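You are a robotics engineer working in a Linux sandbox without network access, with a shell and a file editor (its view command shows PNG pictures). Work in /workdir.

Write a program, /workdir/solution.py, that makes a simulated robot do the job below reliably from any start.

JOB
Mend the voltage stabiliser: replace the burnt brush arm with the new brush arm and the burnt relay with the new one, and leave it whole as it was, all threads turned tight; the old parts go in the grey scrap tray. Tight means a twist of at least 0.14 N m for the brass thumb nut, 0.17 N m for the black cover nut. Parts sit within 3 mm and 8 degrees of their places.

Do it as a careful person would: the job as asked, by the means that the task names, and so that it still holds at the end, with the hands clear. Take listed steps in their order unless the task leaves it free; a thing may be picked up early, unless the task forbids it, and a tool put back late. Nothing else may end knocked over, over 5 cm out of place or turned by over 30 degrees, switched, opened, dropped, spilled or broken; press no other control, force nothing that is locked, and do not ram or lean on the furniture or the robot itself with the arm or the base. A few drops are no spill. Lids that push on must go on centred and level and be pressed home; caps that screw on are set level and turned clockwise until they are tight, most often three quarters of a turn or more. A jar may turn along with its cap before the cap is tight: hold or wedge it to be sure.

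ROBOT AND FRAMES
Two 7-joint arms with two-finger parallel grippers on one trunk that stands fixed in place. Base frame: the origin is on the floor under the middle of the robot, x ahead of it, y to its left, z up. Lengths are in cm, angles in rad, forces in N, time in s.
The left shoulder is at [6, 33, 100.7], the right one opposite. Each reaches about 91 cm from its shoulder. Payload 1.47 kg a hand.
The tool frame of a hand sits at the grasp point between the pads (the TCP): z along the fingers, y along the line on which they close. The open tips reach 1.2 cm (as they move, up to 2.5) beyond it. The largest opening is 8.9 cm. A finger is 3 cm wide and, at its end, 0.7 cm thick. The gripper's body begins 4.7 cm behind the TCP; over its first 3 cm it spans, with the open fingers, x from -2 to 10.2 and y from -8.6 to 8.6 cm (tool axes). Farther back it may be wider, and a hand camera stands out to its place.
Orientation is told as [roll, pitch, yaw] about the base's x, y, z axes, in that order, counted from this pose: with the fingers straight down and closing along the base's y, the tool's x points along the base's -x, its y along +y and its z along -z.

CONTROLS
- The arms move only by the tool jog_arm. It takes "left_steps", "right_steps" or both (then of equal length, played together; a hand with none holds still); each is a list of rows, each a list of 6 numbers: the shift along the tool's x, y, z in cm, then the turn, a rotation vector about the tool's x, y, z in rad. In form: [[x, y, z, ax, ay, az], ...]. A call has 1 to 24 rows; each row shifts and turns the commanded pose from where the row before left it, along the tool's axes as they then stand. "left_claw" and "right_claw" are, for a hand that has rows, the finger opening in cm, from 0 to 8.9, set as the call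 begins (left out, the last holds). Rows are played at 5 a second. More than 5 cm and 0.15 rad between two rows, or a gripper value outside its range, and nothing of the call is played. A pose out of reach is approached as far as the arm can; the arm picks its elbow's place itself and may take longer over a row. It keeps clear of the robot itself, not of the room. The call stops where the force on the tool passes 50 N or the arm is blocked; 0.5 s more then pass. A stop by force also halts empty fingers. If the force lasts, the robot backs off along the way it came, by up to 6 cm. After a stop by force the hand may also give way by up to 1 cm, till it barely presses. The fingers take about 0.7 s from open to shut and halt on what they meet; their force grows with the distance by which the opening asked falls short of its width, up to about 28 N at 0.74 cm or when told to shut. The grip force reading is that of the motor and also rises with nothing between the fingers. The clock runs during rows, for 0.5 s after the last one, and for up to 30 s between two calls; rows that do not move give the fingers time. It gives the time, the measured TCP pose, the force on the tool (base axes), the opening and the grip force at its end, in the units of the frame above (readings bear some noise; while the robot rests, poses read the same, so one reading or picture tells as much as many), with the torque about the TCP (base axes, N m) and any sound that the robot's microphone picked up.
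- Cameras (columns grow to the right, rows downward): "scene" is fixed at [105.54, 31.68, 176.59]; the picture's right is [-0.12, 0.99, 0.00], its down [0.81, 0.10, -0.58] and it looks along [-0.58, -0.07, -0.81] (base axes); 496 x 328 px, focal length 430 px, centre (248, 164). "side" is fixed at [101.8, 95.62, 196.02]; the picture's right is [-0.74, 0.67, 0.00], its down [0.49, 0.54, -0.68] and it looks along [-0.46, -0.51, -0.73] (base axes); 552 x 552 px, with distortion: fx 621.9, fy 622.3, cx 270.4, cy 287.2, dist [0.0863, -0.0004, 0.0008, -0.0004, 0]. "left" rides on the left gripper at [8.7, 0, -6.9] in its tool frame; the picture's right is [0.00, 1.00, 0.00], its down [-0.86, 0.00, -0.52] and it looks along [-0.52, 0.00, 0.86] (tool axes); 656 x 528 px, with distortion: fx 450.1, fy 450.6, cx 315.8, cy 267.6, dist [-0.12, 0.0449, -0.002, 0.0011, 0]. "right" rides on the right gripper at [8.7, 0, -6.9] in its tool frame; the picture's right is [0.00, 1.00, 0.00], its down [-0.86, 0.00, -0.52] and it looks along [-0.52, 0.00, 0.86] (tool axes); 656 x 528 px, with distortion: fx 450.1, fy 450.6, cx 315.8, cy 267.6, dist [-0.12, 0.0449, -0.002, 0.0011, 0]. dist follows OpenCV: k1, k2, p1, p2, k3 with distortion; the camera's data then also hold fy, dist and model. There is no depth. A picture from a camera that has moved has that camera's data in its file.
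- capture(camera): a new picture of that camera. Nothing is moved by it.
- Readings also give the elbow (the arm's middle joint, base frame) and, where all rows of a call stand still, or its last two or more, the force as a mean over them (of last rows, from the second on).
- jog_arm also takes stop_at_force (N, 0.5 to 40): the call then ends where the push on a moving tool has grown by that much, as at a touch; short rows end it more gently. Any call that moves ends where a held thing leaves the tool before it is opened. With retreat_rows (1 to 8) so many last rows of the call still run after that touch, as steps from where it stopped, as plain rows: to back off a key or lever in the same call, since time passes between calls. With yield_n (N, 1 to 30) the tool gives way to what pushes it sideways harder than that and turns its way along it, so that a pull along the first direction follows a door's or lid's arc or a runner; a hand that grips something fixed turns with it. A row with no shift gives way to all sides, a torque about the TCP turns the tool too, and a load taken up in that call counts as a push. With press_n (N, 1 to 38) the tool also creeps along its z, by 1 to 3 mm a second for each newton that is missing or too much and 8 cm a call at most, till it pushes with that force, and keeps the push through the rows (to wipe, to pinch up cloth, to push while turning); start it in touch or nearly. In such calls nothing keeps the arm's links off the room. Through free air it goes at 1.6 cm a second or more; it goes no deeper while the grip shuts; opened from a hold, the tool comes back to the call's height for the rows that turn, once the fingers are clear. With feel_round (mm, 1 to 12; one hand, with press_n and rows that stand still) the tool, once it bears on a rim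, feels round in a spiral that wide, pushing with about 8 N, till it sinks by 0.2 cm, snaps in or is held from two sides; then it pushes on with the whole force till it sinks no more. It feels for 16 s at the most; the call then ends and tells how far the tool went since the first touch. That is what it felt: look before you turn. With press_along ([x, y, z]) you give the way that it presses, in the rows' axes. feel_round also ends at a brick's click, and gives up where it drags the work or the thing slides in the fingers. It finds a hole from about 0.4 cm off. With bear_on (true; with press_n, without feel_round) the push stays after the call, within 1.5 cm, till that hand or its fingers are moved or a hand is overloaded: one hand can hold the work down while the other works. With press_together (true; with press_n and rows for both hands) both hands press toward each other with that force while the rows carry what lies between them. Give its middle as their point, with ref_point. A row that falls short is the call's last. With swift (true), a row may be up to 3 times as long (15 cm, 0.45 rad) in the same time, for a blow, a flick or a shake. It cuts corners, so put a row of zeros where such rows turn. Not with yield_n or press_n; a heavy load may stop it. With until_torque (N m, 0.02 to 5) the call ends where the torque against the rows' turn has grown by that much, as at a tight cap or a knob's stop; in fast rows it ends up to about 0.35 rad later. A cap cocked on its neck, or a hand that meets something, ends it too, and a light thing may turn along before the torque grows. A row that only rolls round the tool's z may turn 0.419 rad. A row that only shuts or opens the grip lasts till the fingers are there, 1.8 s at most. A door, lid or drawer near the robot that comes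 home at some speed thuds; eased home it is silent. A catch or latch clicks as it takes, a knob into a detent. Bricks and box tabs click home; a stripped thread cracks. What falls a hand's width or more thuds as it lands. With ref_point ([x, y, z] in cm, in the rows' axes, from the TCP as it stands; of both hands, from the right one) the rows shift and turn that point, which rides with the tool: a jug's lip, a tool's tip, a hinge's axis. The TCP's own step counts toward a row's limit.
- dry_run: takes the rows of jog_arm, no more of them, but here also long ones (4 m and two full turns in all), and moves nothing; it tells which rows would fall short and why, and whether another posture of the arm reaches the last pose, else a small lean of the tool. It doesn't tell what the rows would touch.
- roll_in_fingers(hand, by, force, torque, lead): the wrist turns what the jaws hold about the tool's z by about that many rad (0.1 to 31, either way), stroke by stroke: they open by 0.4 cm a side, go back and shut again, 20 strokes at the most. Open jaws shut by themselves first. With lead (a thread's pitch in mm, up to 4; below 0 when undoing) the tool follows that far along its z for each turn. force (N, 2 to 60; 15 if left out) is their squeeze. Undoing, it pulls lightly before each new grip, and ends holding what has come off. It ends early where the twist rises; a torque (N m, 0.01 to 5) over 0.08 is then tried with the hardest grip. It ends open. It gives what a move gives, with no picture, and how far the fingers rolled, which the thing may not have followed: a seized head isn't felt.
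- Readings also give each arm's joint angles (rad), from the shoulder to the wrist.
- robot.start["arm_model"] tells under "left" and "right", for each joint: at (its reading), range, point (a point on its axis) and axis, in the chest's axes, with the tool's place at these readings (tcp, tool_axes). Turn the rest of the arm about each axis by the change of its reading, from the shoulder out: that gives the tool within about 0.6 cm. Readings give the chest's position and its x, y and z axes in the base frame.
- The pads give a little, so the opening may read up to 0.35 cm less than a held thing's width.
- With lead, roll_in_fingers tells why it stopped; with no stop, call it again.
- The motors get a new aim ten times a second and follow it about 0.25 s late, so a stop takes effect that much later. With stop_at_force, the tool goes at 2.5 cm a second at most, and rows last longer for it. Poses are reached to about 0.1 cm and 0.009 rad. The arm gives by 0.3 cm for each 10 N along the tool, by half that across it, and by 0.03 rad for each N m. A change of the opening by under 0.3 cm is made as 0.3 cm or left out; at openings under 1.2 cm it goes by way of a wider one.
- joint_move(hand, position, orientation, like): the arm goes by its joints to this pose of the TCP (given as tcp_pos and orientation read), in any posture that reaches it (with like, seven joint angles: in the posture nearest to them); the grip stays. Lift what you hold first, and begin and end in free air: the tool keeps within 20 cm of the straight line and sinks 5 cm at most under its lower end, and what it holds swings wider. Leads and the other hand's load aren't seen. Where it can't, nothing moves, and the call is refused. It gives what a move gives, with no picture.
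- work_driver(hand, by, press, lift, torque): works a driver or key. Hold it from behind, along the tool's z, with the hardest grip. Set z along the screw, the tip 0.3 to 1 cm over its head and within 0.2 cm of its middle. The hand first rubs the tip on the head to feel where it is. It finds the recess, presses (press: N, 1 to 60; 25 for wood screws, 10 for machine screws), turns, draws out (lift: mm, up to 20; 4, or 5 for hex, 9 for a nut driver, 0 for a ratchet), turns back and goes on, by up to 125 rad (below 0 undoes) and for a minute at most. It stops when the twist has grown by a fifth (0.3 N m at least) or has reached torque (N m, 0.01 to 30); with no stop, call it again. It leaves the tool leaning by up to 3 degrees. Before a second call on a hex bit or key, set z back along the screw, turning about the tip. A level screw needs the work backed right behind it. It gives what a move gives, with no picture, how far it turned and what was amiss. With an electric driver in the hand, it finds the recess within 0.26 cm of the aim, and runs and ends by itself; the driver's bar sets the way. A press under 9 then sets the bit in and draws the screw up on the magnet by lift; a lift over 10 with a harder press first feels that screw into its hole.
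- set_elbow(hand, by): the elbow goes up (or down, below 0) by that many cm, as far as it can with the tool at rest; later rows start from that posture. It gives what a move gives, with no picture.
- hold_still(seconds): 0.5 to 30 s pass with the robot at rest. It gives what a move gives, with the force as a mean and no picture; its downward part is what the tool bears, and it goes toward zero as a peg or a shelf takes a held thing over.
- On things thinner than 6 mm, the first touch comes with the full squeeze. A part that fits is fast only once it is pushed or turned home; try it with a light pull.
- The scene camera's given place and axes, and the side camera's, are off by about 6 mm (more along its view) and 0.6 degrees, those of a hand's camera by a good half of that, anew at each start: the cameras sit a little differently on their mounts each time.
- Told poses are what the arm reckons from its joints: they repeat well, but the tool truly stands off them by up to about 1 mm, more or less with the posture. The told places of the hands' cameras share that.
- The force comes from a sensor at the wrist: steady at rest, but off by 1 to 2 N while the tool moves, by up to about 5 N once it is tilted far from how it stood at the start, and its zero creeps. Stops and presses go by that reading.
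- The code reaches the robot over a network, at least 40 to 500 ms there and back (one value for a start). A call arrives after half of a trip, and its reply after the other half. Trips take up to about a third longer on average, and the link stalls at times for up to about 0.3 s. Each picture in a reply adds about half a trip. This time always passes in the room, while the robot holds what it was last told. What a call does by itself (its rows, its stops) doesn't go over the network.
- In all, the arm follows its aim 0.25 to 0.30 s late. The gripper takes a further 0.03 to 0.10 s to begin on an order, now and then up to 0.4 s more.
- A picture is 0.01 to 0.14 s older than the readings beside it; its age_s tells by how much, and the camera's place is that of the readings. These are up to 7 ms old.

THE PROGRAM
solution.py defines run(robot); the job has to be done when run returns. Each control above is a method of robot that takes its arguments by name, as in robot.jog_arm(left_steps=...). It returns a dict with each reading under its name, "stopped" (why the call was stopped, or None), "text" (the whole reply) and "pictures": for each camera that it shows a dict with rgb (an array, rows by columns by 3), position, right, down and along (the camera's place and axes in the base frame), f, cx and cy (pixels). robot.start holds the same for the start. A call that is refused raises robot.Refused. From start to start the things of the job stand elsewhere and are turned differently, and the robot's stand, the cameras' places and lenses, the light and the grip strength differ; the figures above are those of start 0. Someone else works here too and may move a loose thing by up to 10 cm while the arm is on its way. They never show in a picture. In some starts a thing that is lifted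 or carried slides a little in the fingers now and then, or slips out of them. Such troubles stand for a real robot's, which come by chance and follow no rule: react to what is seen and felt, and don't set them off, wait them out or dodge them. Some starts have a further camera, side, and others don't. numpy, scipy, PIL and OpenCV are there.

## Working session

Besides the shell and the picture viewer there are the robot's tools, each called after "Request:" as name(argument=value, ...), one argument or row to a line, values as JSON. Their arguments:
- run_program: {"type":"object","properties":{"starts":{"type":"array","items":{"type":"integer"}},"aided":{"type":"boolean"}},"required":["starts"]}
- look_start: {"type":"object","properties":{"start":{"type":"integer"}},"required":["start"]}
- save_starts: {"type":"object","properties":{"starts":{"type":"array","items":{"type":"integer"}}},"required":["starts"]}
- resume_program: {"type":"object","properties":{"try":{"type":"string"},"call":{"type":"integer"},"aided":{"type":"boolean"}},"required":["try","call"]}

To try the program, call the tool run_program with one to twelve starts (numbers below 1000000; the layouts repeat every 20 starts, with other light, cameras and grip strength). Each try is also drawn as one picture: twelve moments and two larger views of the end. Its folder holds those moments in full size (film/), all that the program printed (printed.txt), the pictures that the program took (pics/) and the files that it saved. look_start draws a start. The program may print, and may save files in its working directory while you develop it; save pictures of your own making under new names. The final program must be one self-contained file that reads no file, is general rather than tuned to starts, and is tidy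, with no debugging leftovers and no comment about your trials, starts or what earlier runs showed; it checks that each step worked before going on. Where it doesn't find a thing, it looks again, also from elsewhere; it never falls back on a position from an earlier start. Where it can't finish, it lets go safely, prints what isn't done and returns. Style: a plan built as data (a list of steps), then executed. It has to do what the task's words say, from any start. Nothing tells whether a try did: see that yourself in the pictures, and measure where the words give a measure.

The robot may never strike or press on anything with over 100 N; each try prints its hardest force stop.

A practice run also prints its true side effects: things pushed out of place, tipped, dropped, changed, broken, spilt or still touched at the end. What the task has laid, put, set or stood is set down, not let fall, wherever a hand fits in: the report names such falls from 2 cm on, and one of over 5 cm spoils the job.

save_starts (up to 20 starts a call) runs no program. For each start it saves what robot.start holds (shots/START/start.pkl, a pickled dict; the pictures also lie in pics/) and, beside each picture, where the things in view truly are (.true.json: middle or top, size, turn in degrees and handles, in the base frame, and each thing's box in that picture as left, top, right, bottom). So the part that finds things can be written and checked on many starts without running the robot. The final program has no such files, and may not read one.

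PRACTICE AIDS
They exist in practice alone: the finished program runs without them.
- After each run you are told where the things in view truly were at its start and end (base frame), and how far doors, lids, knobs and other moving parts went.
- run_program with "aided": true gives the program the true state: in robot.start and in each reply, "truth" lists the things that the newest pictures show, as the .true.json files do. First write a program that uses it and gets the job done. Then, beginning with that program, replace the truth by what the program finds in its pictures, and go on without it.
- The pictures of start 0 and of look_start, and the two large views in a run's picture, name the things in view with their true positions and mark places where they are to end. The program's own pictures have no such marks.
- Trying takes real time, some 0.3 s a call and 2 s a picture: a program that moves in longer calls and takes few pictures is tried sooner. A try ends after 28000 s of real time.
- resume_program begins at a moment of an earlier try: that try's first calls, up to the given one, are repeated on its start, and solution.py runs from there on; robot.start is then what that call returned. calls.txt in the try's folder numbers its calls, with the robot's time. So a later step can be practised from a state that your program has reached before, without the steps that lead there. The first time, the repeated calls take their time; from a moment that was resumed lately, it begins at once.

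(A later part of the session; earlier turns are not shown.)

```bash
cd /workdir && sed -n 961,1400p solution.py
```

```text
        return np.r_[by * self.pose.R[2], 0, 0, 0]

    def roll(self, angle, lead=0.0, then=(), **options):
        """Rolls clockwise about the fingers' axis, advancing by `lead` for each turn."""
        count = int(abs(angle) / 0.415) + 1
        row = [0, 0, lead * angle / count / (2 * np.pi), 0, 0, angle / count]
        return self.jog([row] * count + list(then), **options)

    def press(self, force, seconds=1.0, **options):
        """Pushes straight down with a force, and then reads what is left of it."""
        self.jog([STILL] * int(5 * seconds), press_n=force, press_along=(-self.pose.R[2]).tolist(), **options)
        self.jog([STILL] * 3)

    def bear(self, force, floor=-np.inf):
        """Pushes down from a touch, step by step up to a force or down to a height, and keeps pushing.

        The arm gives sideways under a load, so each step also steers against drift and sideways force.
        """
        self.aim = start = self.pose
        for _ in range(30):
            if self.push[2] > force or self.pose.p[2] < floor:
                break
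            drift = self.pose.inverse() @ start.at_height(self.pose.p[2])
            row = 0.7 * np.r_[drift.p, rotvec(drift.R)]
            row[:3] += (GIVE * self.push * [1, 1, 0] - 0.2 * UP) @ self.pose.R
            self.aim = self.aim.nudged(row)
            if self.jog([row, STILL, STILL, STILL]):
                self.aim = None
                break

    def relax(self):
        """Takes back the push of `bear`."""
        aim, self.aim = self.aim, None
        if aim:
            self.follow([aim, self.pose])

    def tare(self):
        """Notes what the force reads at rest and in free air."""
        self.jog([STILL] * 3)
        self.rest = self.force

    @property
    def push(self):
        """The force with which something pushes on the tool."""
        return self.force - self.rest

    def ease_off(self):
        """Gives way until the tool bears hardly more than it did in free air."""
        for _ in range(3):
            excess = np.r_[self.push[:2], max(self.push[2] - 1, 0)]
            if length(excess / [2.5, 2.5, 1]) > 1:
                self.jog([np.r_[GIVE * excess @ self.pose.R, 0, 0, 0], STILL, STILL, STILL])


# ---------------------------------------------------------------- room for the hand

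WRIST_RING = drum(0, 0, (-WRIST,), 7.6)  # where the middle of the wrist may be, in the tool's frame


class Relief:
    """The height of the bench and of what stands on it, as a map."""

    CORNER, CELL, CELLS = np.array([10.0, -70.0]), 0.1, np.array([900, 1900])

    def __init__(self, bench, solids):
        self.bench, self.solids, self.maps = bench, sorted(solids, key=lambda solid: solid[:, 2].max()), {}

    def cells(self, points):
        return np.clip((points[:, :2] - self.CORNER) / self.CELL + 0.5, 0, self.CELLS - 1).astype(np.int32)

    def under(self, points, margin):
        """The greatest height within a margin of each point."""
        if margin not in self.maps:
            heights = self.maps[margin] = np.full(self.CELLS, self.bench, np.float32)
            for solid in self.solids:
                outline, top = cv2.convexHull(self.cells(solid)[:, ::-1].copy()), float(solid[:, 2].max())
                cv2.fillConvexPoly(heights, outline, top)
                cv2.polylines(heights, [outline], True, top, max(1, round(2 * margin / self.CELL)))
        return self.maps[margin][tuple(self.cells(points).T)]

    def gap(self, points, margin):
        """How far some points could sink before they met anything."""
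        return float((points[:, 2] - self.under(points, margin)).min())

    def wrist_gap(self, tool):
        """How far the wrist could sink towards the tall things, to whichever side of the hand the arm puts it."""
        ring = tool @ WRIST_RING
        heights = self.under(ring, 5.0)
        return float(np.where(heights > self.bench + 5.5, ring[:, 2] - 6.5 - heights, np.inf).min())

    def room(self, tool, grip, care=1.0):
        """How far the hand could sink at a pose, with its fingers anywhere between shut on a part and open.

        Its margins shrink as `care` goes from 1 to 0.
        """
        fingers, body = hand_points(grip.width, grip.opening)
        return min(self.gap(tool @ fingers, 0.2 * care), self.gap(tool @ body, 0.9 * care) - 0.3 * care,
                   self.wrist_gap(tool))


@lru_cache(maxsize=None)
def hand_points(width, opening):
    """Points, in the tool's frame, on the fingers and on the rest of the hand."""
    tip, inner, outer = tip_reach(width), width / 2, opening / 2
    fingers, body = [], [block((-2.3, 2.3), (-5.1, 5.1), (-8, -4.6), 1.3), drum(0, 0, np.arange(-20, -8, 1.3), 5, 24),
                         block((7, 10.7), (-2.5, 2.5), (-9.5, -6.2), 1.3), block((-5.5, 7), (-1.8, 1.8), (-8,), 1.3)]
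    for side in (-1, 1):
        fingers += [block((-1.5, 1.5), side * np.array([inner + 0.1, outer + out]), tip - np.array(back), 0.45)
                    for out, back in ((0.7, (0, 1.1)), (1.2, (1.1, 3.8)), (2.0, (3.8, 5)))]
        body += [block((-1.3, 1.3), side * np.array([inner + 1, outer + 3.5]), (tip - 5,), 1.3),
                 block((-1, 1), side * np.array([3, 5.3 + 0.43 * opening]), (-8, -3.3 - 0.2 * width), 1.3)]
    return np.concatenate(fingers), np.concatenate(body)


# A way to hold a part: the tool's pose in the part's frame, the part's width there, and the opening around it.
Grip = namedtuple("Grip", "pose width opening cost")


def grip_from_above(shape, height, yaw=0.0):
    """The upright grip with the finger tips at a height on a part; its camera looks towards `yaw`."""
    width = float(np.abs(rot_z(yaw)[:2, 1]) @ (shape.high - shape.low)[:2])
    return Grip(pointing_down(*shape.aim[:2], height + tip_reach(width), yaw), width, width + 1.1, 0.0)


def pinches(shape, up):
    """The level lines along which the fingers can close on a part: direction, width and the points they may meet."""
    extent = shape.high - shape.low
    inside = np.stack(np.meshgrid(*[np.linspace(-0.45, 0.45, 8)] * 3), -1).reshape(-1, 3) * extent
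    lines = [(axis, axis @ extent, inside * (1 - axis)) for axis in np.eye(3)]
    if shape.period == 0:
        lines = [(spoke, extent[0], (0.7 * inside + COLLAR / 2) * UP) for spoke in spokes(16, 0)[:8]] + lines[2:]
    return [(axis, round(float(width), 2), np.unique(face, axis=0) + shape.middle)
            for axis, width, face in lines if abs(axis @ up) < 0.4 and width < 6]


def grips(shape, part):
    """The ways to hold a part that lies at a pose, best first."""
    up, found = part.R[2], []
    ground = (shape.solids[0] @ up).min()
    aside, depth = (a.ravel() for a in np.meshgrid([0, -0.5, 0.5, -1, 1, -1.4, 1.4],
                                                   [0.6, 0.5, 0.4, 0.28, 0.1, -0.15, -0.45]))
    for axis, width, face in pinches(shape, up):
        centre = shape.aim + axis * (axis @ (shape.middle - shape.aim))
        for y, tilt in ((y, tilt) for y in (axis, -axis) for tilt in np.radians(np.arange(-40, 65, 8))):
            z = rot(tilt * y) @ unit(y * (y @ up) - up)
            R = np.c_[np.cross(y, z), y, z]
            local = (face - centre) @ R
            covered = ((np.abs(local[:, 0] + aside[:, None]) < 1.5) & (local[:, 2] < depth[:, None])).mean(1)
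            tips = centre + depth[:, None] * z - aside[:, None] * R[:, 0]
            lowest = tips @ up - 1.5 * abs(R[:, 0] @ up) - (width / 2 + 1.2) * abs(y @ up)
            cost = 2 * abs(tilt) + 3 * (1 - covered / max(covered.max(), 0.1)) + 0.5 * np.abs(aside) + 0.08 * width**2
            for k in np.flatnonzero((covered >= 0.24) & (lowest > ground + 0.18)):
                pose = Pose(tips[k] - tip_reach(width) * z, R)
                found += [Grip(pose, width, width + 1.1, cost[k]), Grip(pose, width, width + 0.6, cost[k] + 0.7)]
    return found


def at_rest(shape, pose, slant=0.09):
    """A fitted pose in the form that the grips expect: a nut's x axis level, and a near-level face level."""
    if shape.period == 0 and abs(pose.R[2, 2]) < 0.9999:
        x = unit(np.cross(UP, pose.R[:, 2]))
        pose = Pose(pose.p, np.c_[x, np.cross(pose.R[:, 2], x), pose.R[:, 2]])
    top = pose.R @ np.where(np.abs(pose.R[2]) == np.abs(pose.R[2]).max(), np.sign(pose.R[2]), 0)
    if top[2] < np.cos(slant):
        return pose
    R = rot(np.cross(top, UP) / np.sinc(np.arccos(min(top[2], 1)) / np.pi)) @ pose.R
    return Pose(pose @ shape.middle - R @ shape.middle, R)


def leeway(shape, up, side):
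    """How far a part may lean to a side and still settle with one of its directions up."""
    points = shape.points - shape.middle
    depth = -(points @ up).min()
    return np.arctan2(np.abs(points[points @ up < 0.65 - depth] @ side).max(), depth)


# ---------------------------------------------------------------- what is known of the bench

BENCH_GUESS = 76.0
GOOD, SURE = 0.5, 0.6  # the grades from which a fit is believed, and from which a search is ended
FIXTURES = ("cover", "chassis", "spares tray", "scrap tray")

Find = namedtuple("Find", "pose grade views")


class Bench:
    """Where the things are, and the looks and moves that keep track of them."""

    def __init__(self, robot):
        self.robot = robot
        self.left, self.right = Hand(robot, "left"), Hand(robot, "right")
        self.hand = self.left  # the hand at work: the right one only fetches what the left one cannot
        self.level = BENCH_GUESS
        self.at = {}  # where each thing was last seen or put
        self.solids = {name: list(shape.solids) for name, shape in SHAPES.items()}
        self.fitted = {"chassis", "cover", "first cover nut", "second cover nut",
                       "brass nut", "burnt arm", "burnt relay"}
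        self.seats = {name: seat.pose for name, seat in SEATS.items()}
        self.astray = set()  # the parts that may have fallen over or away
        self.held, self.grip, self.grasp = None, None, None  # the part in the hand, and its pose in the tool's frame
        self.grid = np.stack(np.meshgrid(np.arange(15.0, 95), np.arange(-60.0, 110), indexing="ij"), -1)
        self.top, self.bare = None, None  # the cells of the grid that are on the bench, and where its wood is bare
        self.reserved = {}  # the places kept free for things
        self.label = None  # the print on the new relay, by which its ends and sides are told apart

    def seat(self, name):
        return self.at["chassis"] @ self.seats[name]

    def middle(self, name):
        return self.at[name] @ SHAPES[name].middle

    def casing(self):
        """What is to be seen of the stabiliser."""
        return "cover" if "cover" in self.fitted else "chassis"

    def update(self, name, pose):
        """Notes a thing's new pose; what is fitted to the stabiliser goes along with it."""
        if name == self.casing():
            change = pose @ self.at[name].inverse()
            self.at.update({other: change @ self.at[other] for other in self.fitted if other in self.at})
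        self.at[name] = pose

    def relief(self, without=None):
        """The heights of all things but the part in the hand; of one more, only what sticks out of its body."""
        solids = [pose @ solid for name, pose in self.at.items() if name not in (without, self.held, *self.astray)
                  for solid in self.solids[name]]
        if without not in (None, self.held, "cover"):
            solids += [self.at[without] @ solid for solid in self.solids[without][1:]]
        return Relief(self.level, solids)

    # ---- moving

    def travel(self, goal, claw=None):
        """Goes to a pose, or to as near above it as is safe, in an arc over what stands in the way."""
        hand, relief, gap = self.hand, self.relief(), 1.2 if self.held else 2.0
        load = self.grasp @ SHAPES[self.held].points if self.held else np.zeros((0, 3))

        def clear(pose, *openings):
            points = np.concatenate([load, *(p for o in openings for p in hand_points(round(o, 1), round(o, 1)))])
            return pose.p[2] + gap - min(relief.gap(pose @ points, 2.0), relief.wrist_gap(pose))

        openings = hand.opening, hand.opening if claw is None else claw
        if clear(hand.pose, *openings) > hand.pose.p[2] + 0.3:
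            hand.move(hand.within_reach(hand.pose.at_height(clear(hand.pose, *openings))), pace=1.5)
        if hand.swivel > 1.4 and not self.held:
            self.straighten()
        way = hand.way_to(hand.within_reach(goal.at_height(max(goal.p[2], clear(goal, *openings)))), 2.8)
        need, index = np.array([clear(pose, *openings) for pose in way]), np.arange(len(way))
        heights = (need - 2.0 * np.maximum(np.abs(index - index[:, None]) - 1, 0)).max(1)
        way = [hand.within_reach(pose.at_height(max(height, pose.p[2]))) for pose, height in zip(way, heights)]
        if way[0].p[2] > hand.pose.p[2] + 1:
            hand.move(way[0], pace=2.0)
        hand.arrive([hand.pose] + way[1:], claw)

    def straighten(self):
        """Brings the arm back to its usual posture, high over the bench; by stages if its wrist has flipped."""
        hand = self.hand
        high = hand.pose.at_height(max(hand.pose.p[2], self.level + 24))
        hand.feel(hand.within_reach(high), 15, 0.5)
        ahead = hand.linkage.shoulder + 48 * rot_z(hand.linkage.bearing(high.p))[:, 0]
        goal = hand.down_at(ahead).at_height(self.level + 26)
        try:
            hand.swing(goal)
        except self.robot.Refused:
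            hand.swing(goal, hand.joints)
            bent_back = hand.linkage.solve(goal) * [1, 1, 1, 1, 1, -0.4, 1]
            for joints in np.linspace(hand.joints, bent_back, 4)[1:]:
                hand.swing(Pose(*hand.linkage.forward(joints)[:2]), joints)
            hand.move(goal, pace=2.0)

    def descend(self, goal, claw=None):
        """Goes to above a pose, and then warily down to it."""
        self.travel(goal, claw)
        if length(goal.p - self.hand.pose.p) > 0.3 and self.hand.feel(goal, 7, 0.5):
            raise Trouble("the hand met something on its way down")

    def rest(self, hand):
        """Where a hand waits, out of the other one's way."""
        if hand is self.right:
            return pointing_down(28, -52, self.level + 30, 1.2)
        return hand.down_at(hand.linkage.shoulder + [30, 18, 8])

    def work_with(self, hand):
        """Lets a hand take over from the other, empty one."""
        if hand is not self.hand:
            self.travel(self.rest(self.hand))
            self.hand = hand

    # ---- looking

    def look(self):
        """A picture of the hand's camera, with the part in the hand left out."""
        view = self.hand.view()
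        return view.hide(view.tool @ self.grasp @ SHAPES[self.held].points) if self.held else view

    def look_at(self, place, distance, twist=None):
        """A picture from over a place; with no twist given, the wrist stays about as it is."""
        twist = np.clip(self.hand.twist, -2, 2) if twist is None else twist
        self.travel(self.hand.over(place, distance, twist), None if self.held else 7.0)
        return self.look()

    def sight(self, name, view, span=0.0):
        """Fits a thing in a view, at or within a span of where it was last seen."""
        shape, last = SHAPES[name], self.at[name]
        free = (0, 1, 5) if self.hand.mount.any() else (0, 1, 2, 5)
        pose, grade = match([view], shape, around(last, 0.25), free)
        if grade < 0.65 and span:
            elsewhere, rival = spot(self.screened(name, view), shape, last, span, free, partial(self.vacant, name))
            if rival > grade + 0.1:
                pose, grade = elsewhere, rival
        if grade < GOOD:
            return False
        if shape.period == np.pi and pose.R[:, 0] @ last.R[:, 0] < 0:
            pose = ends_swapped(shape, pose, pose.R[:, 2])
        self.update(name, pose.at_height(last.p[2]))
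        return True

    def vacant(self, name, places):
        """At which of some places a thing can be: a big one only on the bench, a part not inside another one."""
        if name in FIXTURES:
            cells = np.clip(places[:, :2] - self.grid[0, 0], 0, np.array(self.top.shape) - 1)
            return self.top[tuple(cells.round().astype(int).T)] > 0
        gaps = [np.hypot(*(places - self.middle(other)).T[:2]) for other in self.rivals(name)]
        return np.all([np.ones(len(places)), *[gap > 1.6 for gap in gaps]], 0)

    def rivals(self, name):
        """The other parts that could be taken for a part: the loose ones, and its twin wherever that is."""
        others = set() if name in FIXTURES else set(self.at) - {name, self.held, *self.astray, *FIXTURES}
        return [other for other in others if other not in self.fitted or SHAPES[other] is SHAPES[name]]

    def screened(self, name, view, place=None):
        """A view with a part's rivals left out, and whatever stands in front of the place where it may be."""
        for other in self.rivals(name):
            shape = SHAPES[other]
            view.hide(self.at[other] @ (shape.middle + 1.15 * (shape.solids[0] - shape.middle)))
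        for other in () if place is None or name in FIXTURES else FIXTURES:
            part, eye = self.at[other].inverse() @ [place, view.camera.p]
            for solid in SHAPES[other].solids:
                nearest = np.clip(part, solid.min(0), solid.max(0))
                if (eye - nearest) @ (nearest - part) > 0:
                    view.hide(self.at[other] @ solid)
        return view

    def find(self, name, twist=None):
        """Looks for a thing from above its last place, and then from elsewhere."""
        if name in self.fitted:
            name = self.casing()
        if name not in self.astray:
            near = 15 if name in FIXTURES else 11
            for distance, turn in ((near, twist), (22, 0.0), (22, 2.1), (22, -2.1))[:4 if name in FIXTURES else 2]:
                last = self.at[name]
                if self.sight(name, self.look_at(self.aim(name), distance, turn), 13):
                    if self.at[name].away(last) <= 1:
                        return
                    self.look_round(name)
                    if self.sight(name, self.look_at(self.aim(name), near, twist), 2) or name in FIXTURES:
                        return
                    break
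        if name in FIXTURES and name not in self.astray:
            raise Trouble(f"the {name} is not to be seen")
        self.locate(name)

    def aim(self, name):
        """The place to point at for a good view of a thing."""
        return self.at[name] @ [0, 0, 4] if name in ("cover", "chassis") else self.middle(name)

    def beside(self, name, place, span):
        """The big things, other than a named one, that stand in the open within a span of a place."""
        hidden = {name, self.held, *self.astray, *(self.fitted - {self.casing()})}
        return [other for other in FIXTURES if other not in hidden and self.at[other].away(Pose(place)) < span]

    def look_round(self, name):
        """Checks on the big things beside one that has moved."""
        for other in self.beside(name, self.at[name].p, 20):
            self.sight(other, self.look_at(self.aim(other), 20), 13)

    def locate(self, name):
        """Searches for a part that may lie anywhere and on any side, in wider and wider steps along the bench."""
        self.astray.add(name)
        self.fitted.discard(name)
        shape, last, heading, finds = SHAPES[name], self.middle(name), self.at[name].R[:, 0], []
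        for shift in ((0, 0), (0, 0), (-6, 16), (-6, -16), (8, 16), (8, -16), (0, 36), (0, -36)):
            centre = np.r_[last[:2] + shift, self.level + 2]
            turn = np.clip(self.hand.twist, -0.5, 0.5)
            views = [self.look_at(centre, 31 if name == "cover" else 21, turn + twist) for twist in (0.0, 2.0, -2.0)]
            for other in self.beside(name, centre, 16):
                self.sight(other, views[0], 13)
            examined = [find.pose @ shape.middle for find in finds if find.pose]
            pose, grade = self.scan(name, [self.screened(name, view) for view in views], centre, examined)
            if grade > 0.3:
                finds.append(self.examine(name, pose, turn))
                if finds[-1].grade >= SURE:
                    break
        pose, grade, views = max(finds, key=lambda find: find.grade, default=Find(None, 0.0, []))
        if grade < GOOD - 0.02:
            raise Trouble(f"the {name} is not to be seen")
        if name == "cover" and pose.R[:, 0] @ heading < 0:
            pose = ends_swapped(shape, pose, pose.R[:, 2])
        if name == "new relay" and self.label is not None:
            pose = right_way_round(views, shape, pose, RELAY_LID, self.label)
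        self.at[name] = at_rest(shape, pose)
        self.astray.discard(name)
        self.note_if_fitted(name)

    def scan(self, name, views, centre, examined):
        """The best fit of a stray part in some views, lying on whatever is near a centre but at no examined place."""
        shape, relief = SHAPES[name], self.relief()
        if name == "cover":
            places = centre + lattice(16, 1.2, np.arange(6.9, 20, 1.2))
            return hunt(views, shape, places[np.argsort(-patches(views, shape.cue, places, 3))[:700]])
        places = centre + lattice(15, 0.4, np.arange(-1.6, 11, 0.45))
        lying = (places[:, 2] > relief.under(places, 0) - 0.1) & (places[:, 2] < relief.under(places, 1.2) + shape.size)
        for place in examined:
            lying &= np.linalg.norm(places - place, axis=1) > 1.2
        return hunt(views, shape, blobs(views, shape, places[lying & self.vacant(name, places)]))

    def examine(self, name, pose, turn):
        """Takes close looks at what may be a stray part."""
        shape, middle = SHAPES[name], pose @ SHAPES[name].middle
        views = [self.screened(name, self.look_at(middle, 16 if name == "cover" else 12, turn + twist), middle)
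                 for twist in (-2.0, 0.0, 2.0)]
        fitted = refit(views, shape, pose)
        if fitted[1] < 0.7:
            fitted = max(fitted, hunt(views, shape, middle + NEARBY), key=lambda m: m[1])
        return Find(*fitted, views)

    def note_if_fitted(self, name):
        """Counts a part that has dropped back onto its stud or into its socket as fitted."""
        if name not in self.seats or any(SEATS[other] is SEATS[name] for other in self.fitted & set(SEATS)):
            return
        offset = self.seat(name).inverse() @ self.at[name]
        if length(offset.p[:2]) < 0.5 and offset.tilt < 0.25 and abs(offset.p[2]) < 0.7 * SEATS[name].entry:
            self.fitted.add(name)

    # ---- the first looks

    def survey(self):
        """Finds the stabiliser, the trays and the bare bench."""
        height = BENCH_GUESS + 30
        self.right.swing(pointing_down(44, -20, height, -0.3))
```

```bash
cd /workdir && sed -n 1401,1840p solution.py
```

```text
        views = [self.right.view()]
        self.right.move(self.rest(self.right))
        self.left.swing(pointing_down(44, 58, height, -0.3))
        views.append(self.left.view())
        for y, yaw in ((30, 0.9), (6, 0.4)):
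            self.left.move(pointing_down(48, y, height, yaw))
            views.append(self.left.view())
        views.append(room_view(self.robot.capture(camera="scene")["pictures"]["scene"]))
        self.map_bench(views)
        seed = upright(55, 10, BENCH_GUESS)
        for name in ("cover", "spares tray", "scrap tray"):
            for y in (-5, 20, 45, None):
                pose, grade = max((spot(view, SHAPES[name], seed, 55, (0, 1, 2, 5), partial(self.vacant, name))
                                   for view in views[::-1]), key=lambda m: m[1])
                if grade >= GOOD + 0.05 or y is None:
                    break
                self.left.move(self.left.over(np.array([58, y, BENCH_GUESS]), 32, 1.5))
                views.append(self.left.view())
            if grade < GOOD:
                raise Trouble(f"the {name} is not to be seen")
            self.at[name] = pose.at_height(BENCH_GUESS)
        self.at["chassis"] = self.at["cover"]
        self.at.update({name: self.seat(name) for name in ("first cover nut", "second cover nut")})

    def map_bench(self, views):
        cells = np.dstack([self.grid, np.full(self.grid.shape[:2], self.level)])
        wood, votes = 0.0, 0.0
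        for view in views:
            pixels = view.project(cells)
            seen = view.sees(pixels) & ((cells - view.camera.p) @ view.camera.R[:, 2] > 5)
            wood = wood + seen * view.sample(cv2.GaussianBlur(view.cue("wood"), (0, 0), 2), pixels)
            votes = votes + seen
        self.bare = cv2.medianBlur((wood > 0.4 * np.maximum(votes, 1)).astype(np.uint8), 5)
        broad = cv2.morphologyEx(self.bare, cv2.MORPH_OPEN, np.ones((5, 5)))
        patches = [p for p in cv2.findContours(broad, cv2.RETR_EXTERNAL, 1)[0] if cv2.contourArea(p) > 150]
        if not patches:
            raise Trouble("the bench is not to be seen")
        corners = cv2.boxPoints(cv2.minAreaRect(np.concatenate(patches)))
        self.top = cv2.fillConvexPoly(np.zeros_like(broad), corners.round().astype(np.int32), 1)

    def touch(self, point, yaw):
        """Feels with the shut finger tips for a surface near a point, and gives its height."""
        hand = self.hand
        probe = pointing_down(*point, yaw).raised(tip_reach(0))
        probe = min(probe, probe.turned(np.pi), key=lambda pose: abs(hand.twist_at(pose)))
        self.descend(probe.raised(1.8), 0)
        if not hand.feel(probe.raised(-1.8), 3, 0.2):
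            raise Trouble("the finger tips found nothing to touch")
        touched = hand.pose
        hand.move(touched.raised(0.5))
        hand.feel(touched.raised(-0.4), 3, 0.06)
        return hand.pose.p[2] - tip_reach(0)

    def calibrate(self):
        """Feels for the height of the cover, and corrects the left camera's mount by views of it."""
        hand = self.hand
        hand.mount[:] = 0
        self.find("cover", 0.0)
        cover = self.at["cover"]
        points = [cover @ [-s * 2.5, s * 3.6, COVER_TOP] for s in (1, -1)]
        self.level = self.touch(min(points, key=lambda p: hand.overreach(pointing_down(*p))), cover.yaw) - COVER_TOP
        rise = self.level - cover.p[2]
        self.at = {name: pose.raised(rise) for name, pose in self.at.items()}
        along, views = rot_z(hand.linkage.bearing(cover.p)), []
        for shift, twist, height in (((0, 0), -2.3, 17), ((0, 0), -0.8, 23), ((0, 0), 0.8, 17), ((0, 0), 2.3, 23),
                                     ((-6, 6), 1.2, 18), ((-6, -6), -1.2, 18)):
            self.travel(hand.down_at(cover.p + along @ [*shift, rise + height], twist), 8.9)
            views.append(hand.view())
        nuts = [piece for s in (1, -1) for piece in (circle(7 * s, 4 * s, 10.6, 1.17, "-red", -1),
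                                                     circle(7 * s, 4 * s, 10.6, 0.27, count=12))]
        edges = Samples(*SHAPES["cover"].edges.pieces, *nuts)
        pose, share, _ = fit(views, edges, self.at["cover"], reaches=(24, 16, 10, 6, 4, 3, 2), calibrate=True)
        if share < 0.6 or length(hand.mount[:3]) > 1.5:
            raise Trouble("the camera's views of the cover do not agree")
        self.update("cover", pose)

    def find_spares(self):
        """Finds the new parts in their tray."""
        self.find("spares tray", 0.0)
        tray = self.at["spares tray"]
        views = [self.look_at(tray.p, 16, twist) for twist in (0.6, -1.5)]
        for name, height in (("new arm", 1.4), ("new relay", 1.7)):
            pose, grade = max((spot(view, SHAPES[name], tray.raised(height), 7) for view in views), key=lambda m: m[1])
            if grade >= GOOD:
                self.at[name] = pose
                self.solids["spares tray"].append(tray.inverse() @ pose @ HOLDERS[name])
            else:
                self.at[name] = tray
                self.locate(name)
        if self.at["new relay"].R[:, 0] @ self.at["new arm"].R[:, 0] < 0:
            self.at["new relay"] = self.at["new relay"].turned(np.pi)
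        prints = [lettering(view, RELAY_LID, self.at["new relay"]) for view in views]
        self.label = max((p for p in prints if p is not None), key=np.std, default=None)

    def inspect(self):
        """Finds which way round the open chassis stands, and where its parts sit."""
        chassis, shape = self.at["chassis"], SHAPES["chassis"]
        for twist in (None, 2.1, -2.1):
            view = self.look_at(self.aim("chassis"), 17, twist)
            pose, grade = match([view], shape, around(chassis, 0.25) + around(chassis.turned(np.pi), 0.25))
            if grade < GOOD:
                pose, grade = spot(view, shape, chassis, 13)
            if grade >= GOOD:
                break
        else:
            raise Trouble("the open chassis is not to be seen")
        if np.cos(pose.yaw - chassis.yaw) < 0:
            for name in ("cover", "first cover nut", "second cover nut"):
                self.seats[name] = upright(0, 0, 0, np.pi) @ self.seats[name]
        self.at["chassis"] = pose
        self.at.update({name: self.seat(name) for name in ("brass nut", "burnt arm", "burnt relay")})

    # ---- free places

    def free_places(self, name, footprint):
        """Poses on the bare bench that have room for a footprint, the nearest to the stabiliser first."""
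        taken = np.ones_like(self.bare)
        for other, pose in [*self.at.items(), *self.reserved.items()]:
            if other != name or other in self.fitted:
                outline = (pose @ SHAPES[other].points)[:, :2] - self.grid[0, 0]
                cv2.fillConvexPoly(taken, cv2.convexHull(outline[:, ::-1].round().astype(np.int32)), 0)
        bare, top, clear = (cv2.distanceTransform(np.pad(m, 1), cv2.DIST_L2, 5)[1:-1, 1:-1]
                            for m in (self.bare, self.top, taken))
        room = np.min([bare + 1.5, top + 1.5 * (name == "cover"), clear], 0) * self.bare
        chassis, shoulder, found = self.at["chassis"], self.left.linkage.shoulder, []
        for turn in (0, 0.5, -0.5, 1, -1, np.pi / 2)[:6 if len(footprint) > 1 else 1]:
            cells = np.argwhere(room > 3)
            spread = (footprint @ rot_z(chassis.yaw + turn).T)[:, :2].round().astype(int)
            covered = np.clip(cells[:, None] + spread, 0, np.array(room.shape) - 1)
            for cell, least in zip(cells, room[covered[..., 0], covered[..., 1]].min(1)):
                pose = upright(*self.grid[tuple(cell)], self.level, chassis.yaw + turn)
                radius = length((pose.p - shoulder)[:2])
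                if least > 3 and 36 < radius < 68:
                    awkward = 4 * abs(turn) + max(45 - radius, 0, 4 * (radius - 64))
                    found.append((pose.away(chassis) + 6 * max(8.5 - least, 0) + awkward, pose))
        return [pose for _, pose in sorted(found, key=lambda f: f[0])]


# ---------------------------------------------------------------- handling the parts

TWISTS = {"brass nut": 0.24, "first cover nut": 0.27, "second cover nut": 0.27}  # N m, well over tight
HANDLES = [grip_from_above(SHAPES["cover"], 10.15, yaw)._replace(opening=3.4) for yaw in (0, np.pi)]
HANDLES += [grip._replace(pose=grip.pose @ Pose(2.2 * UP, rot([0, lean, 0])) @ Pose(-2.5 * UP), cost=3)
            for grip in HANDLES for lean in (0.45, -0.45)]

# A way to lay a part down: the quarter turns then left to upright, and the hand's lean with its camera up.
Turning = namedtuple("Turning", "left cost grip grasp lean")


class Job(Bench):
    """The steps of the job. Each can be run again after a trouble, from whatever state that has left."""

    def __init__(self, robot):
        super().__init__(robot)
        self.home = None  # where the stabiliser stood, while it is drawn nearer
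        self.holding_down = False
        self.failed_holds = 0
        self.outline = None  # where the camera saw the part in the hand, in the tool's frame
        self.doubts = 0  # how many troubles there were with the present grasp
        self.bumps = []  # the tool's poses that the fingers could not get to, since the last grasp

    def fits(self, tool, grip, relief, care=1.0):
        """Whether the hand can be at a pose, and come to it from above."""
        hand = self.hand
        return (hand.overreach(tool.raised(4)) <= 0.9 - 0.3 * care and abs(hand.twist_at(tool)) < 3 - 0.2 * care
                and relief.room(tool, grip, care) > 0.27 * care - 0.1
                and hand.linkage.ease(tool, care > 0.5) > 0.04 + 0.06 * care)

    def strain(self, tool):
        """A cost for how far the wrist is rolled at a pose."""
        return 0.1 * self.hand.twist_at(tool) ** 2

    def shyness(self, part, grip):
        """A cost for how like a grip is to those on the way to which the fingers met something."""
        near = (bump for bump in self.bumps if bump.away(part) < 5)
        return sum(4 * max(np.trace(bump.R.T @ part.R @ grip.pose.R) - 2.5, 0) for bump in near)

    def choices(self, name, part, *places, care=1.0, worst=np.inf):
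        """The grips that fit a part at a pose, best first; the wrist's roll at further places counts too."""
        relief = self.relief(without=name)
        options = HANDLES if name == "cover" else grips(SHAPES[name], part)
        options = [grip._replace(cost=grip.cost + self.shyness(part, grip)) for grip in options if grip.cost < worst]
        options.sort(key=lambda grip: grip.cost + sum(self.strain(p @ grip.pose) for p in (part, *places)))
        return (grip for grip in options if self.fits(part @ grip.pose, grip, relief, care))

    def any_grips(self, name, count):
        """The best grips on a loose part, with as much room around the hand as its place allows.

        The right hand takes over if the part lies too far off for the left one.
        """
        above = pointing_down(*self.middle(name)).raised(7)
        for care in (1.0, 1.0, 0.6, 0.3, 0.0):
            options = list(islice(self.choices(name, self.at[name], care=care), count))
            if options:
                return options
            if self.left.overreach(above) > 0 > self.right.overreach(above):
                self.work_with(self.right)
        raise NoGrip(name)

    def reach(self, name, grip):
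        """Brings the open fingers down around a part, after a last look."""
        hand, shape = self.hand, SHAPES[name]
        seen = self.casing() if name in self.fitted else name
        last = self.at[name]
        across = (last @ grip.pose).R[:, 1]
        away = unit(UP - across * across[2])
        above = (last @ grip.pose).shifted(away * (2.8 if name == "cover" else shape.size + 0.8))
        self.descend(above, grip.opening)
        view = self.look()
        if not self.sight(seen, view) and seen == name and likeness(view, shape.marks, last)[0] < 0.2:
            self.find(name)
            if length(self.middle(name) - last @ shape.middle) > 0.6:
                raise Trouble(f"the {name} is no longer where it was")
            self.at[name] = last
            self.descend(above, grip.opening)
        goal = self.at[name] @ grip.pose
        hand.move(goal.shifted(away * (away @ (hand.pose.p - goal.p))))
        if not hand.feel(goal, 6, 0.4):
            hand.settle(goal)
        elif hand.pose.p[2] > goal.p[2] + 0.3:
            self.bumps.append(goal)
            raise Trouble(f"the fingers met something on their way to the {name}")

    def shut_on(self, name, grip):
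        hand = self.hand
        hand.claw(0)
        if abs(hand.opening - grip.width + 0.03) > 0.3:
            hand.claw(grip.opening)
            raise Trouble(f"the fingers did not close on the {name}")

    def keep(self, name, grip):
        """Notes that a part is in the hand: squared and centred by the fingers."""
        planned, shape = grip.pose.inverse(), SHAPES[name]
        miss = self.hand.pose.inverse() @ self.middle(name) - planned @ shape.middle
        self.held, self.grip, self.grasp = name, grip, planned.shifted(np.clip(miss, -0.3, 0.3) * [1, 0, 1])
        self.hand.load, self.doubts, self.bumps = grip.width, 0, []
        self.outline = self.held_outline(self.hand.view(), self.grasp)

    def take(self, name, grip):
        """Picks a part up."""
        self.reach(name, grip)
        self.shut_on(name, grip)
        self.keep(name, grip)
        self.lift_out(name)

    def lift_out(self, name):
        """Draws the part in the hand straight up, until it is free of its seat."""
        hand, fitted = self.hand, name in self.fitted
        self.fitted.discard(name)
        caught = hand.feel(hand.pose.raised(SEATS[name].entry + 0.4 if fitted else 1.2), 12 if fitted else 9, 0.4)
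        if name == "cover" and not caught:
            sunk = -self.relief().gap(hand.pose @ self.grasp @ SHAPES[name].points, 1.0)
            caught = hand.feel(hand.within_reach(hand.pose.raised(max(sunk + 0.8, 0.5))), 12, 0.5)
        if caught:
            if name != "cover":
                self.let_go()
                self.astray.add(name)
            raise Trouble(f"the {name} is caught")

    def held_outline(self, view, near):
        """Where a view shows the part in the hand, in the tool's frame; None if it is not clearly seen."""
        shifts = [0, 0, 0], [0, 0, 0.4], [0.3, 0, 0.2], [-0.3, 0, 0.2]
        pose, grade = match([view], SHAPES[self.held], [view.tool @ near.shifted(by) for by in shifts],
                            (0, 2, 4), 0.25, 0.2, view.tool.R)
        return view.tool.inverse() @ pose if grade >= GOOD else None

    def check_grasp(self, view):
        """Corrects how the part sits in the fingers, if it has slid since they closed on it.

        It is likeliest to slide downwards, and the camera is least sure of a shift along its line of sight.
        """
        before, now = self.outline, self.outline and self.held_outline(view, self.outline)
        if now:
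            middle = SHAPES[self.held].middle
            ray, down = unit(before @ middle - LENS.p), view.tool.R[2] * [1, 0, 1]
            likely = 0.25 * np.outer(down, down) + 0.02 * np.diag([1, 0, 1])
            doubt = 0.25 * np.outer(ray, ray) + 0.003 * np.eye(3)
            slide = likely @ np.linalg.solve(likely + doubt, now @ middle - before @ middle)
            if length(slide) > 0.2:
                self.grasp, self.outline = self.grasp.shifted(slide), before.shifted(slide)

    def let_go(self):
        hand, name = self.hand, self.held
        hand.ease_off()
        self.at[name] = hand.pose @ self.grasp
        hand.load, self.held = 0.0, None
        hand.claw(self.grip.opening)

    def landing(self, name, grip, grasp, axes, place, relief):
        """The tool's pose with a part's middle over a place and lowered to rest, and the gap then left under it."""
        shape = SHAPES[name]
        tool = Pose(place - axes @ (grasp @ shape.middle), axes)
        under_part, under_hand = relief.gap(tool @ grasp @ shape.points, 0.8), relief.room(tool, grip) - 0.2
        return tool.raised(-min(under_part, under_hand)), max(under_part - under_hand, 0.0)

    def set_down(self, goal):
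        """Lowers the part in the hand until it rests, near a pose of the tool, and lets it go."""
        hand = self.hand
        self.descend(goal.raised(2.2))
        hand.tare()
        if not hand.feel(goal.raised(0.5), 4, 0.3) and not hand.feel(goal.raised(-3)):
            raise Trouble(f"the {self.held} found nothing to rest on")
        self.let_go()

    # ---- parking parts, and standing them up

    def turnings(self, name, options):
        """The ways to lay a part on the bench by leaning the hand, the most upright and the easiest first."""
        shape, flat, ways = SHAPES[name], Relief(self.level, []), []
        for grip, grasp in options:
            up = grasp.R[:, 2]
            first = up if abs(up[1]) < 0.5 else grasp.R[:, np.abs(grasp.R[1]).argmin()]
            for quarters in range(4):
                top = rot([0, quarters * np.pi / 2, 0]) @ first
                tilt, left = np.arctan2(top[0], -top[2]), round(1 - top @ up)
                spare = np.clip(leeway(shape, top @ grasp.R, np.cross([0, 1, 0], top) @ grasp.R) - 0.35, 0, 0.4)
                for short in {0.0, spare}:
                    lean = tilt - np.clip(tilt, -short, short)
                    if -0.75 < lean < 1.15:
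                        drop = self.landing(name, grip, grasp, DOWN @ rot([0, lean, 0]), self.seat(name).p, flat)[1]
                        if drop < 0.02 + 2 * spare:
                            ways.append(Turning(left, grip.cost + abs(lean) + 2 * (drop + short), grip, grasp, lean))
        return sorted(ways, key=lambda way: way[:2])

    def placings(self, name, way, places):
        """The tool's poses that lay a part down in a given way on one of some places."""
        hand, relief, flat = self.hand, self.relief(without=name), Relief(self.level, [])
        for place in places:
            for twist in (0, 0.8, -0.8, 1.6, -1.6, 2.4, -2.4)[:max(7 - 2 * self.doubts, 3)]:
                axes = hand.down_at(place.p, twist).R @ rot([0, way.lean, 0])
                tool, _ = self.landing(name, way.grip, way.grasp, axes, place.p, flat)
                if hand.overreach(tool) > -34 and self.fits(tool, way.grip, relief, 0.6 if self.held else 1.0):
                    yield tool

    def leads_on(self, name, part, left):
        """Whether a part at a pose can next be seated or, with some quarter turns left, be turned further."""
        if not left:
            return self.seat_grip(name, part, 2.6) is not None
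        ways = self.turnings(name, [(grip, grip.pose.inverse()) for grip in self.choices(name, part)])
        return bool(ways) and ways[0].left < left

    def parking(self, name, options):
        """A grip out of some, and the tool's pose that then lays a part on the bench as upright as it can be.

        It looks for a pose from which the next grip gets further: to a more upright pose, or to the seat.
        """
        shape, places = SHAPES[name], self.free_places(name, np.zeros((1, 3)))[::15]
        ways = self.turnings(name, options)
        for way in ways[:6] + ways[6::10]:
            last = way.left == 0 and (shape.period == 0 or name.startswith("burnt"))
            tools = list(islice(self.placings(name, way, places), 1 if last else 75))
            for tool in () if last else tools[::5]:
                lying = at_rest(shape, tool @ way.grasp, 0.7)
                lying = lying.raised(self.level - (lying @ shape.points)[:, 2].min())
                if self.leads_on(name, lying, way.left):
                    return way.grip, tool
            if tools:
                return way.grip, tools[0]
        raise Trouble(f"there is no way to set the {name} down")

    def park(self):
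        """Sets the part in the hand down on a free place of the bench."""
        name = self.held
        if name == "cover":
            goal = self.reserved["cover"].raised(-0.8) @ self.grasp.inverse()
        else:
            _, goal = self.parking(name, [(self.grip, self.grasp)])
        self.set_down(goal)
        pose = self.at[name]
        if name == "cover" or (SHAPES[name].period == 0 and abs(pose.R[2, 2]) > 0.99):
            pose = at_rest(SHAPES[name], pose)
            self.at[name] = pose.raised(self.level - (pose @ SHAPES[name].points)[:, 2].min())
        else:
            self.astray.add(name)
        self.work_with(self.left)

    def stand_up(self, name):
        """Moves a loose part to the open bench, turning it towards upright."""
        options = [(grip, grip.pose.inverse()) for grip in self.any_grips(name, None)]
        self.take(name, options[0][0] if name == "cover" else self.parking(name, options)[0])
        self.park()

    def clear_round(self, name):
        """Moves away the loose thing that looms highest over a part, if one is near enough to hem it in."""
        def looming(other):
            points = self.at[other] @ SHAPES[other].points - self.middle(name)
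            return (points[:, 2] - np.hypot(*points.T[:2])).max()

        loose = [other for other in SEATS if other in self.at.keys() - {name, *self.fitted, *self.astray}]
        other = max((other for other in loose if not self.in_scrap_tray(other)), key=looming, default=None)
        if other and looming(other) > -SHAPES[name].size - 1:
            if other == "cover":
                self.choose_cover_place()
            self.find(other)
            self.stand_up(other)

    # ---- taking parts out

    def nut_grip(self, name, twist):
        grip, seat = grip_from_above(SHAPES[name], 0.28), self.seat(name)
        self.at[name] = seat
        return grip._replace(pose=seat.inverse() @ self.hand.down_at(seat @ grip.pose.p, twist))

    def wind_back(self, name, grip, twist, height):
        """Rolls the open fingers back for a new stroke, and keeps them centred on a nut."""
        hand = self.hand
        hand.roll(twist - hand.twist, then=[STILL])
        centred = Pose(self.seat(name) @ grip.pose.p, rot_z(hand.pose.yaw + np.pi) @ DOWN).raised(height)
        if length(centred.p - hand.pose.p) > 0.12:
            hand.move(centred)

    def unscrew(self, name):
        """Turns a nut off its stud, and keeps hold of it."""
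        hand, grip = self.hand, self.nut_grip(name, STROKE)
        self.reach(name, grip)
        for stroke in range(14):
            height = min(0.08 * stroke, 0.45)
            if stroke:
                self.wind_back(name, grip, STROKE, height)
            hand.tare()
            self.shut_on(name, grip)
            hand.roll(-STROKE - hand.twist, PITCH, then=[hand.rise(0.2), STILL, STILL, STILL])
            if hand.push[2] > -1.8:
                hand.jog([hand.rise(0.3), STILL, STILL, STILL])
                if hand.push[2] > -2.5:
                    self.at[name] = hand.pose @ grip.pose.inverse()
                    self.keep(name, grip)
                    self.lift_out(name)
                    return
                hand.jog([hand.rise(-0.3)])
            hand.jog([hand.rise(-0.2)])
            hand.claw(grip.opening)
        raise Trouble(f"the {name} does not come off")

    def hold_pose(self):
        """The side of a wall beside the relay, and the right hand's pose with its finger tips on that wall."""
        hand, chassis, found = self.right, self.at["chassis"], []
        for side, along in ((-1, 6.9), (1, 4.8)):
            for bearing, worth in ((50, 1.0), (130, 1.0), (35, 0.5), (22, 0.3)):
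                for tilt in np.radians([60, 68, 52]):
```

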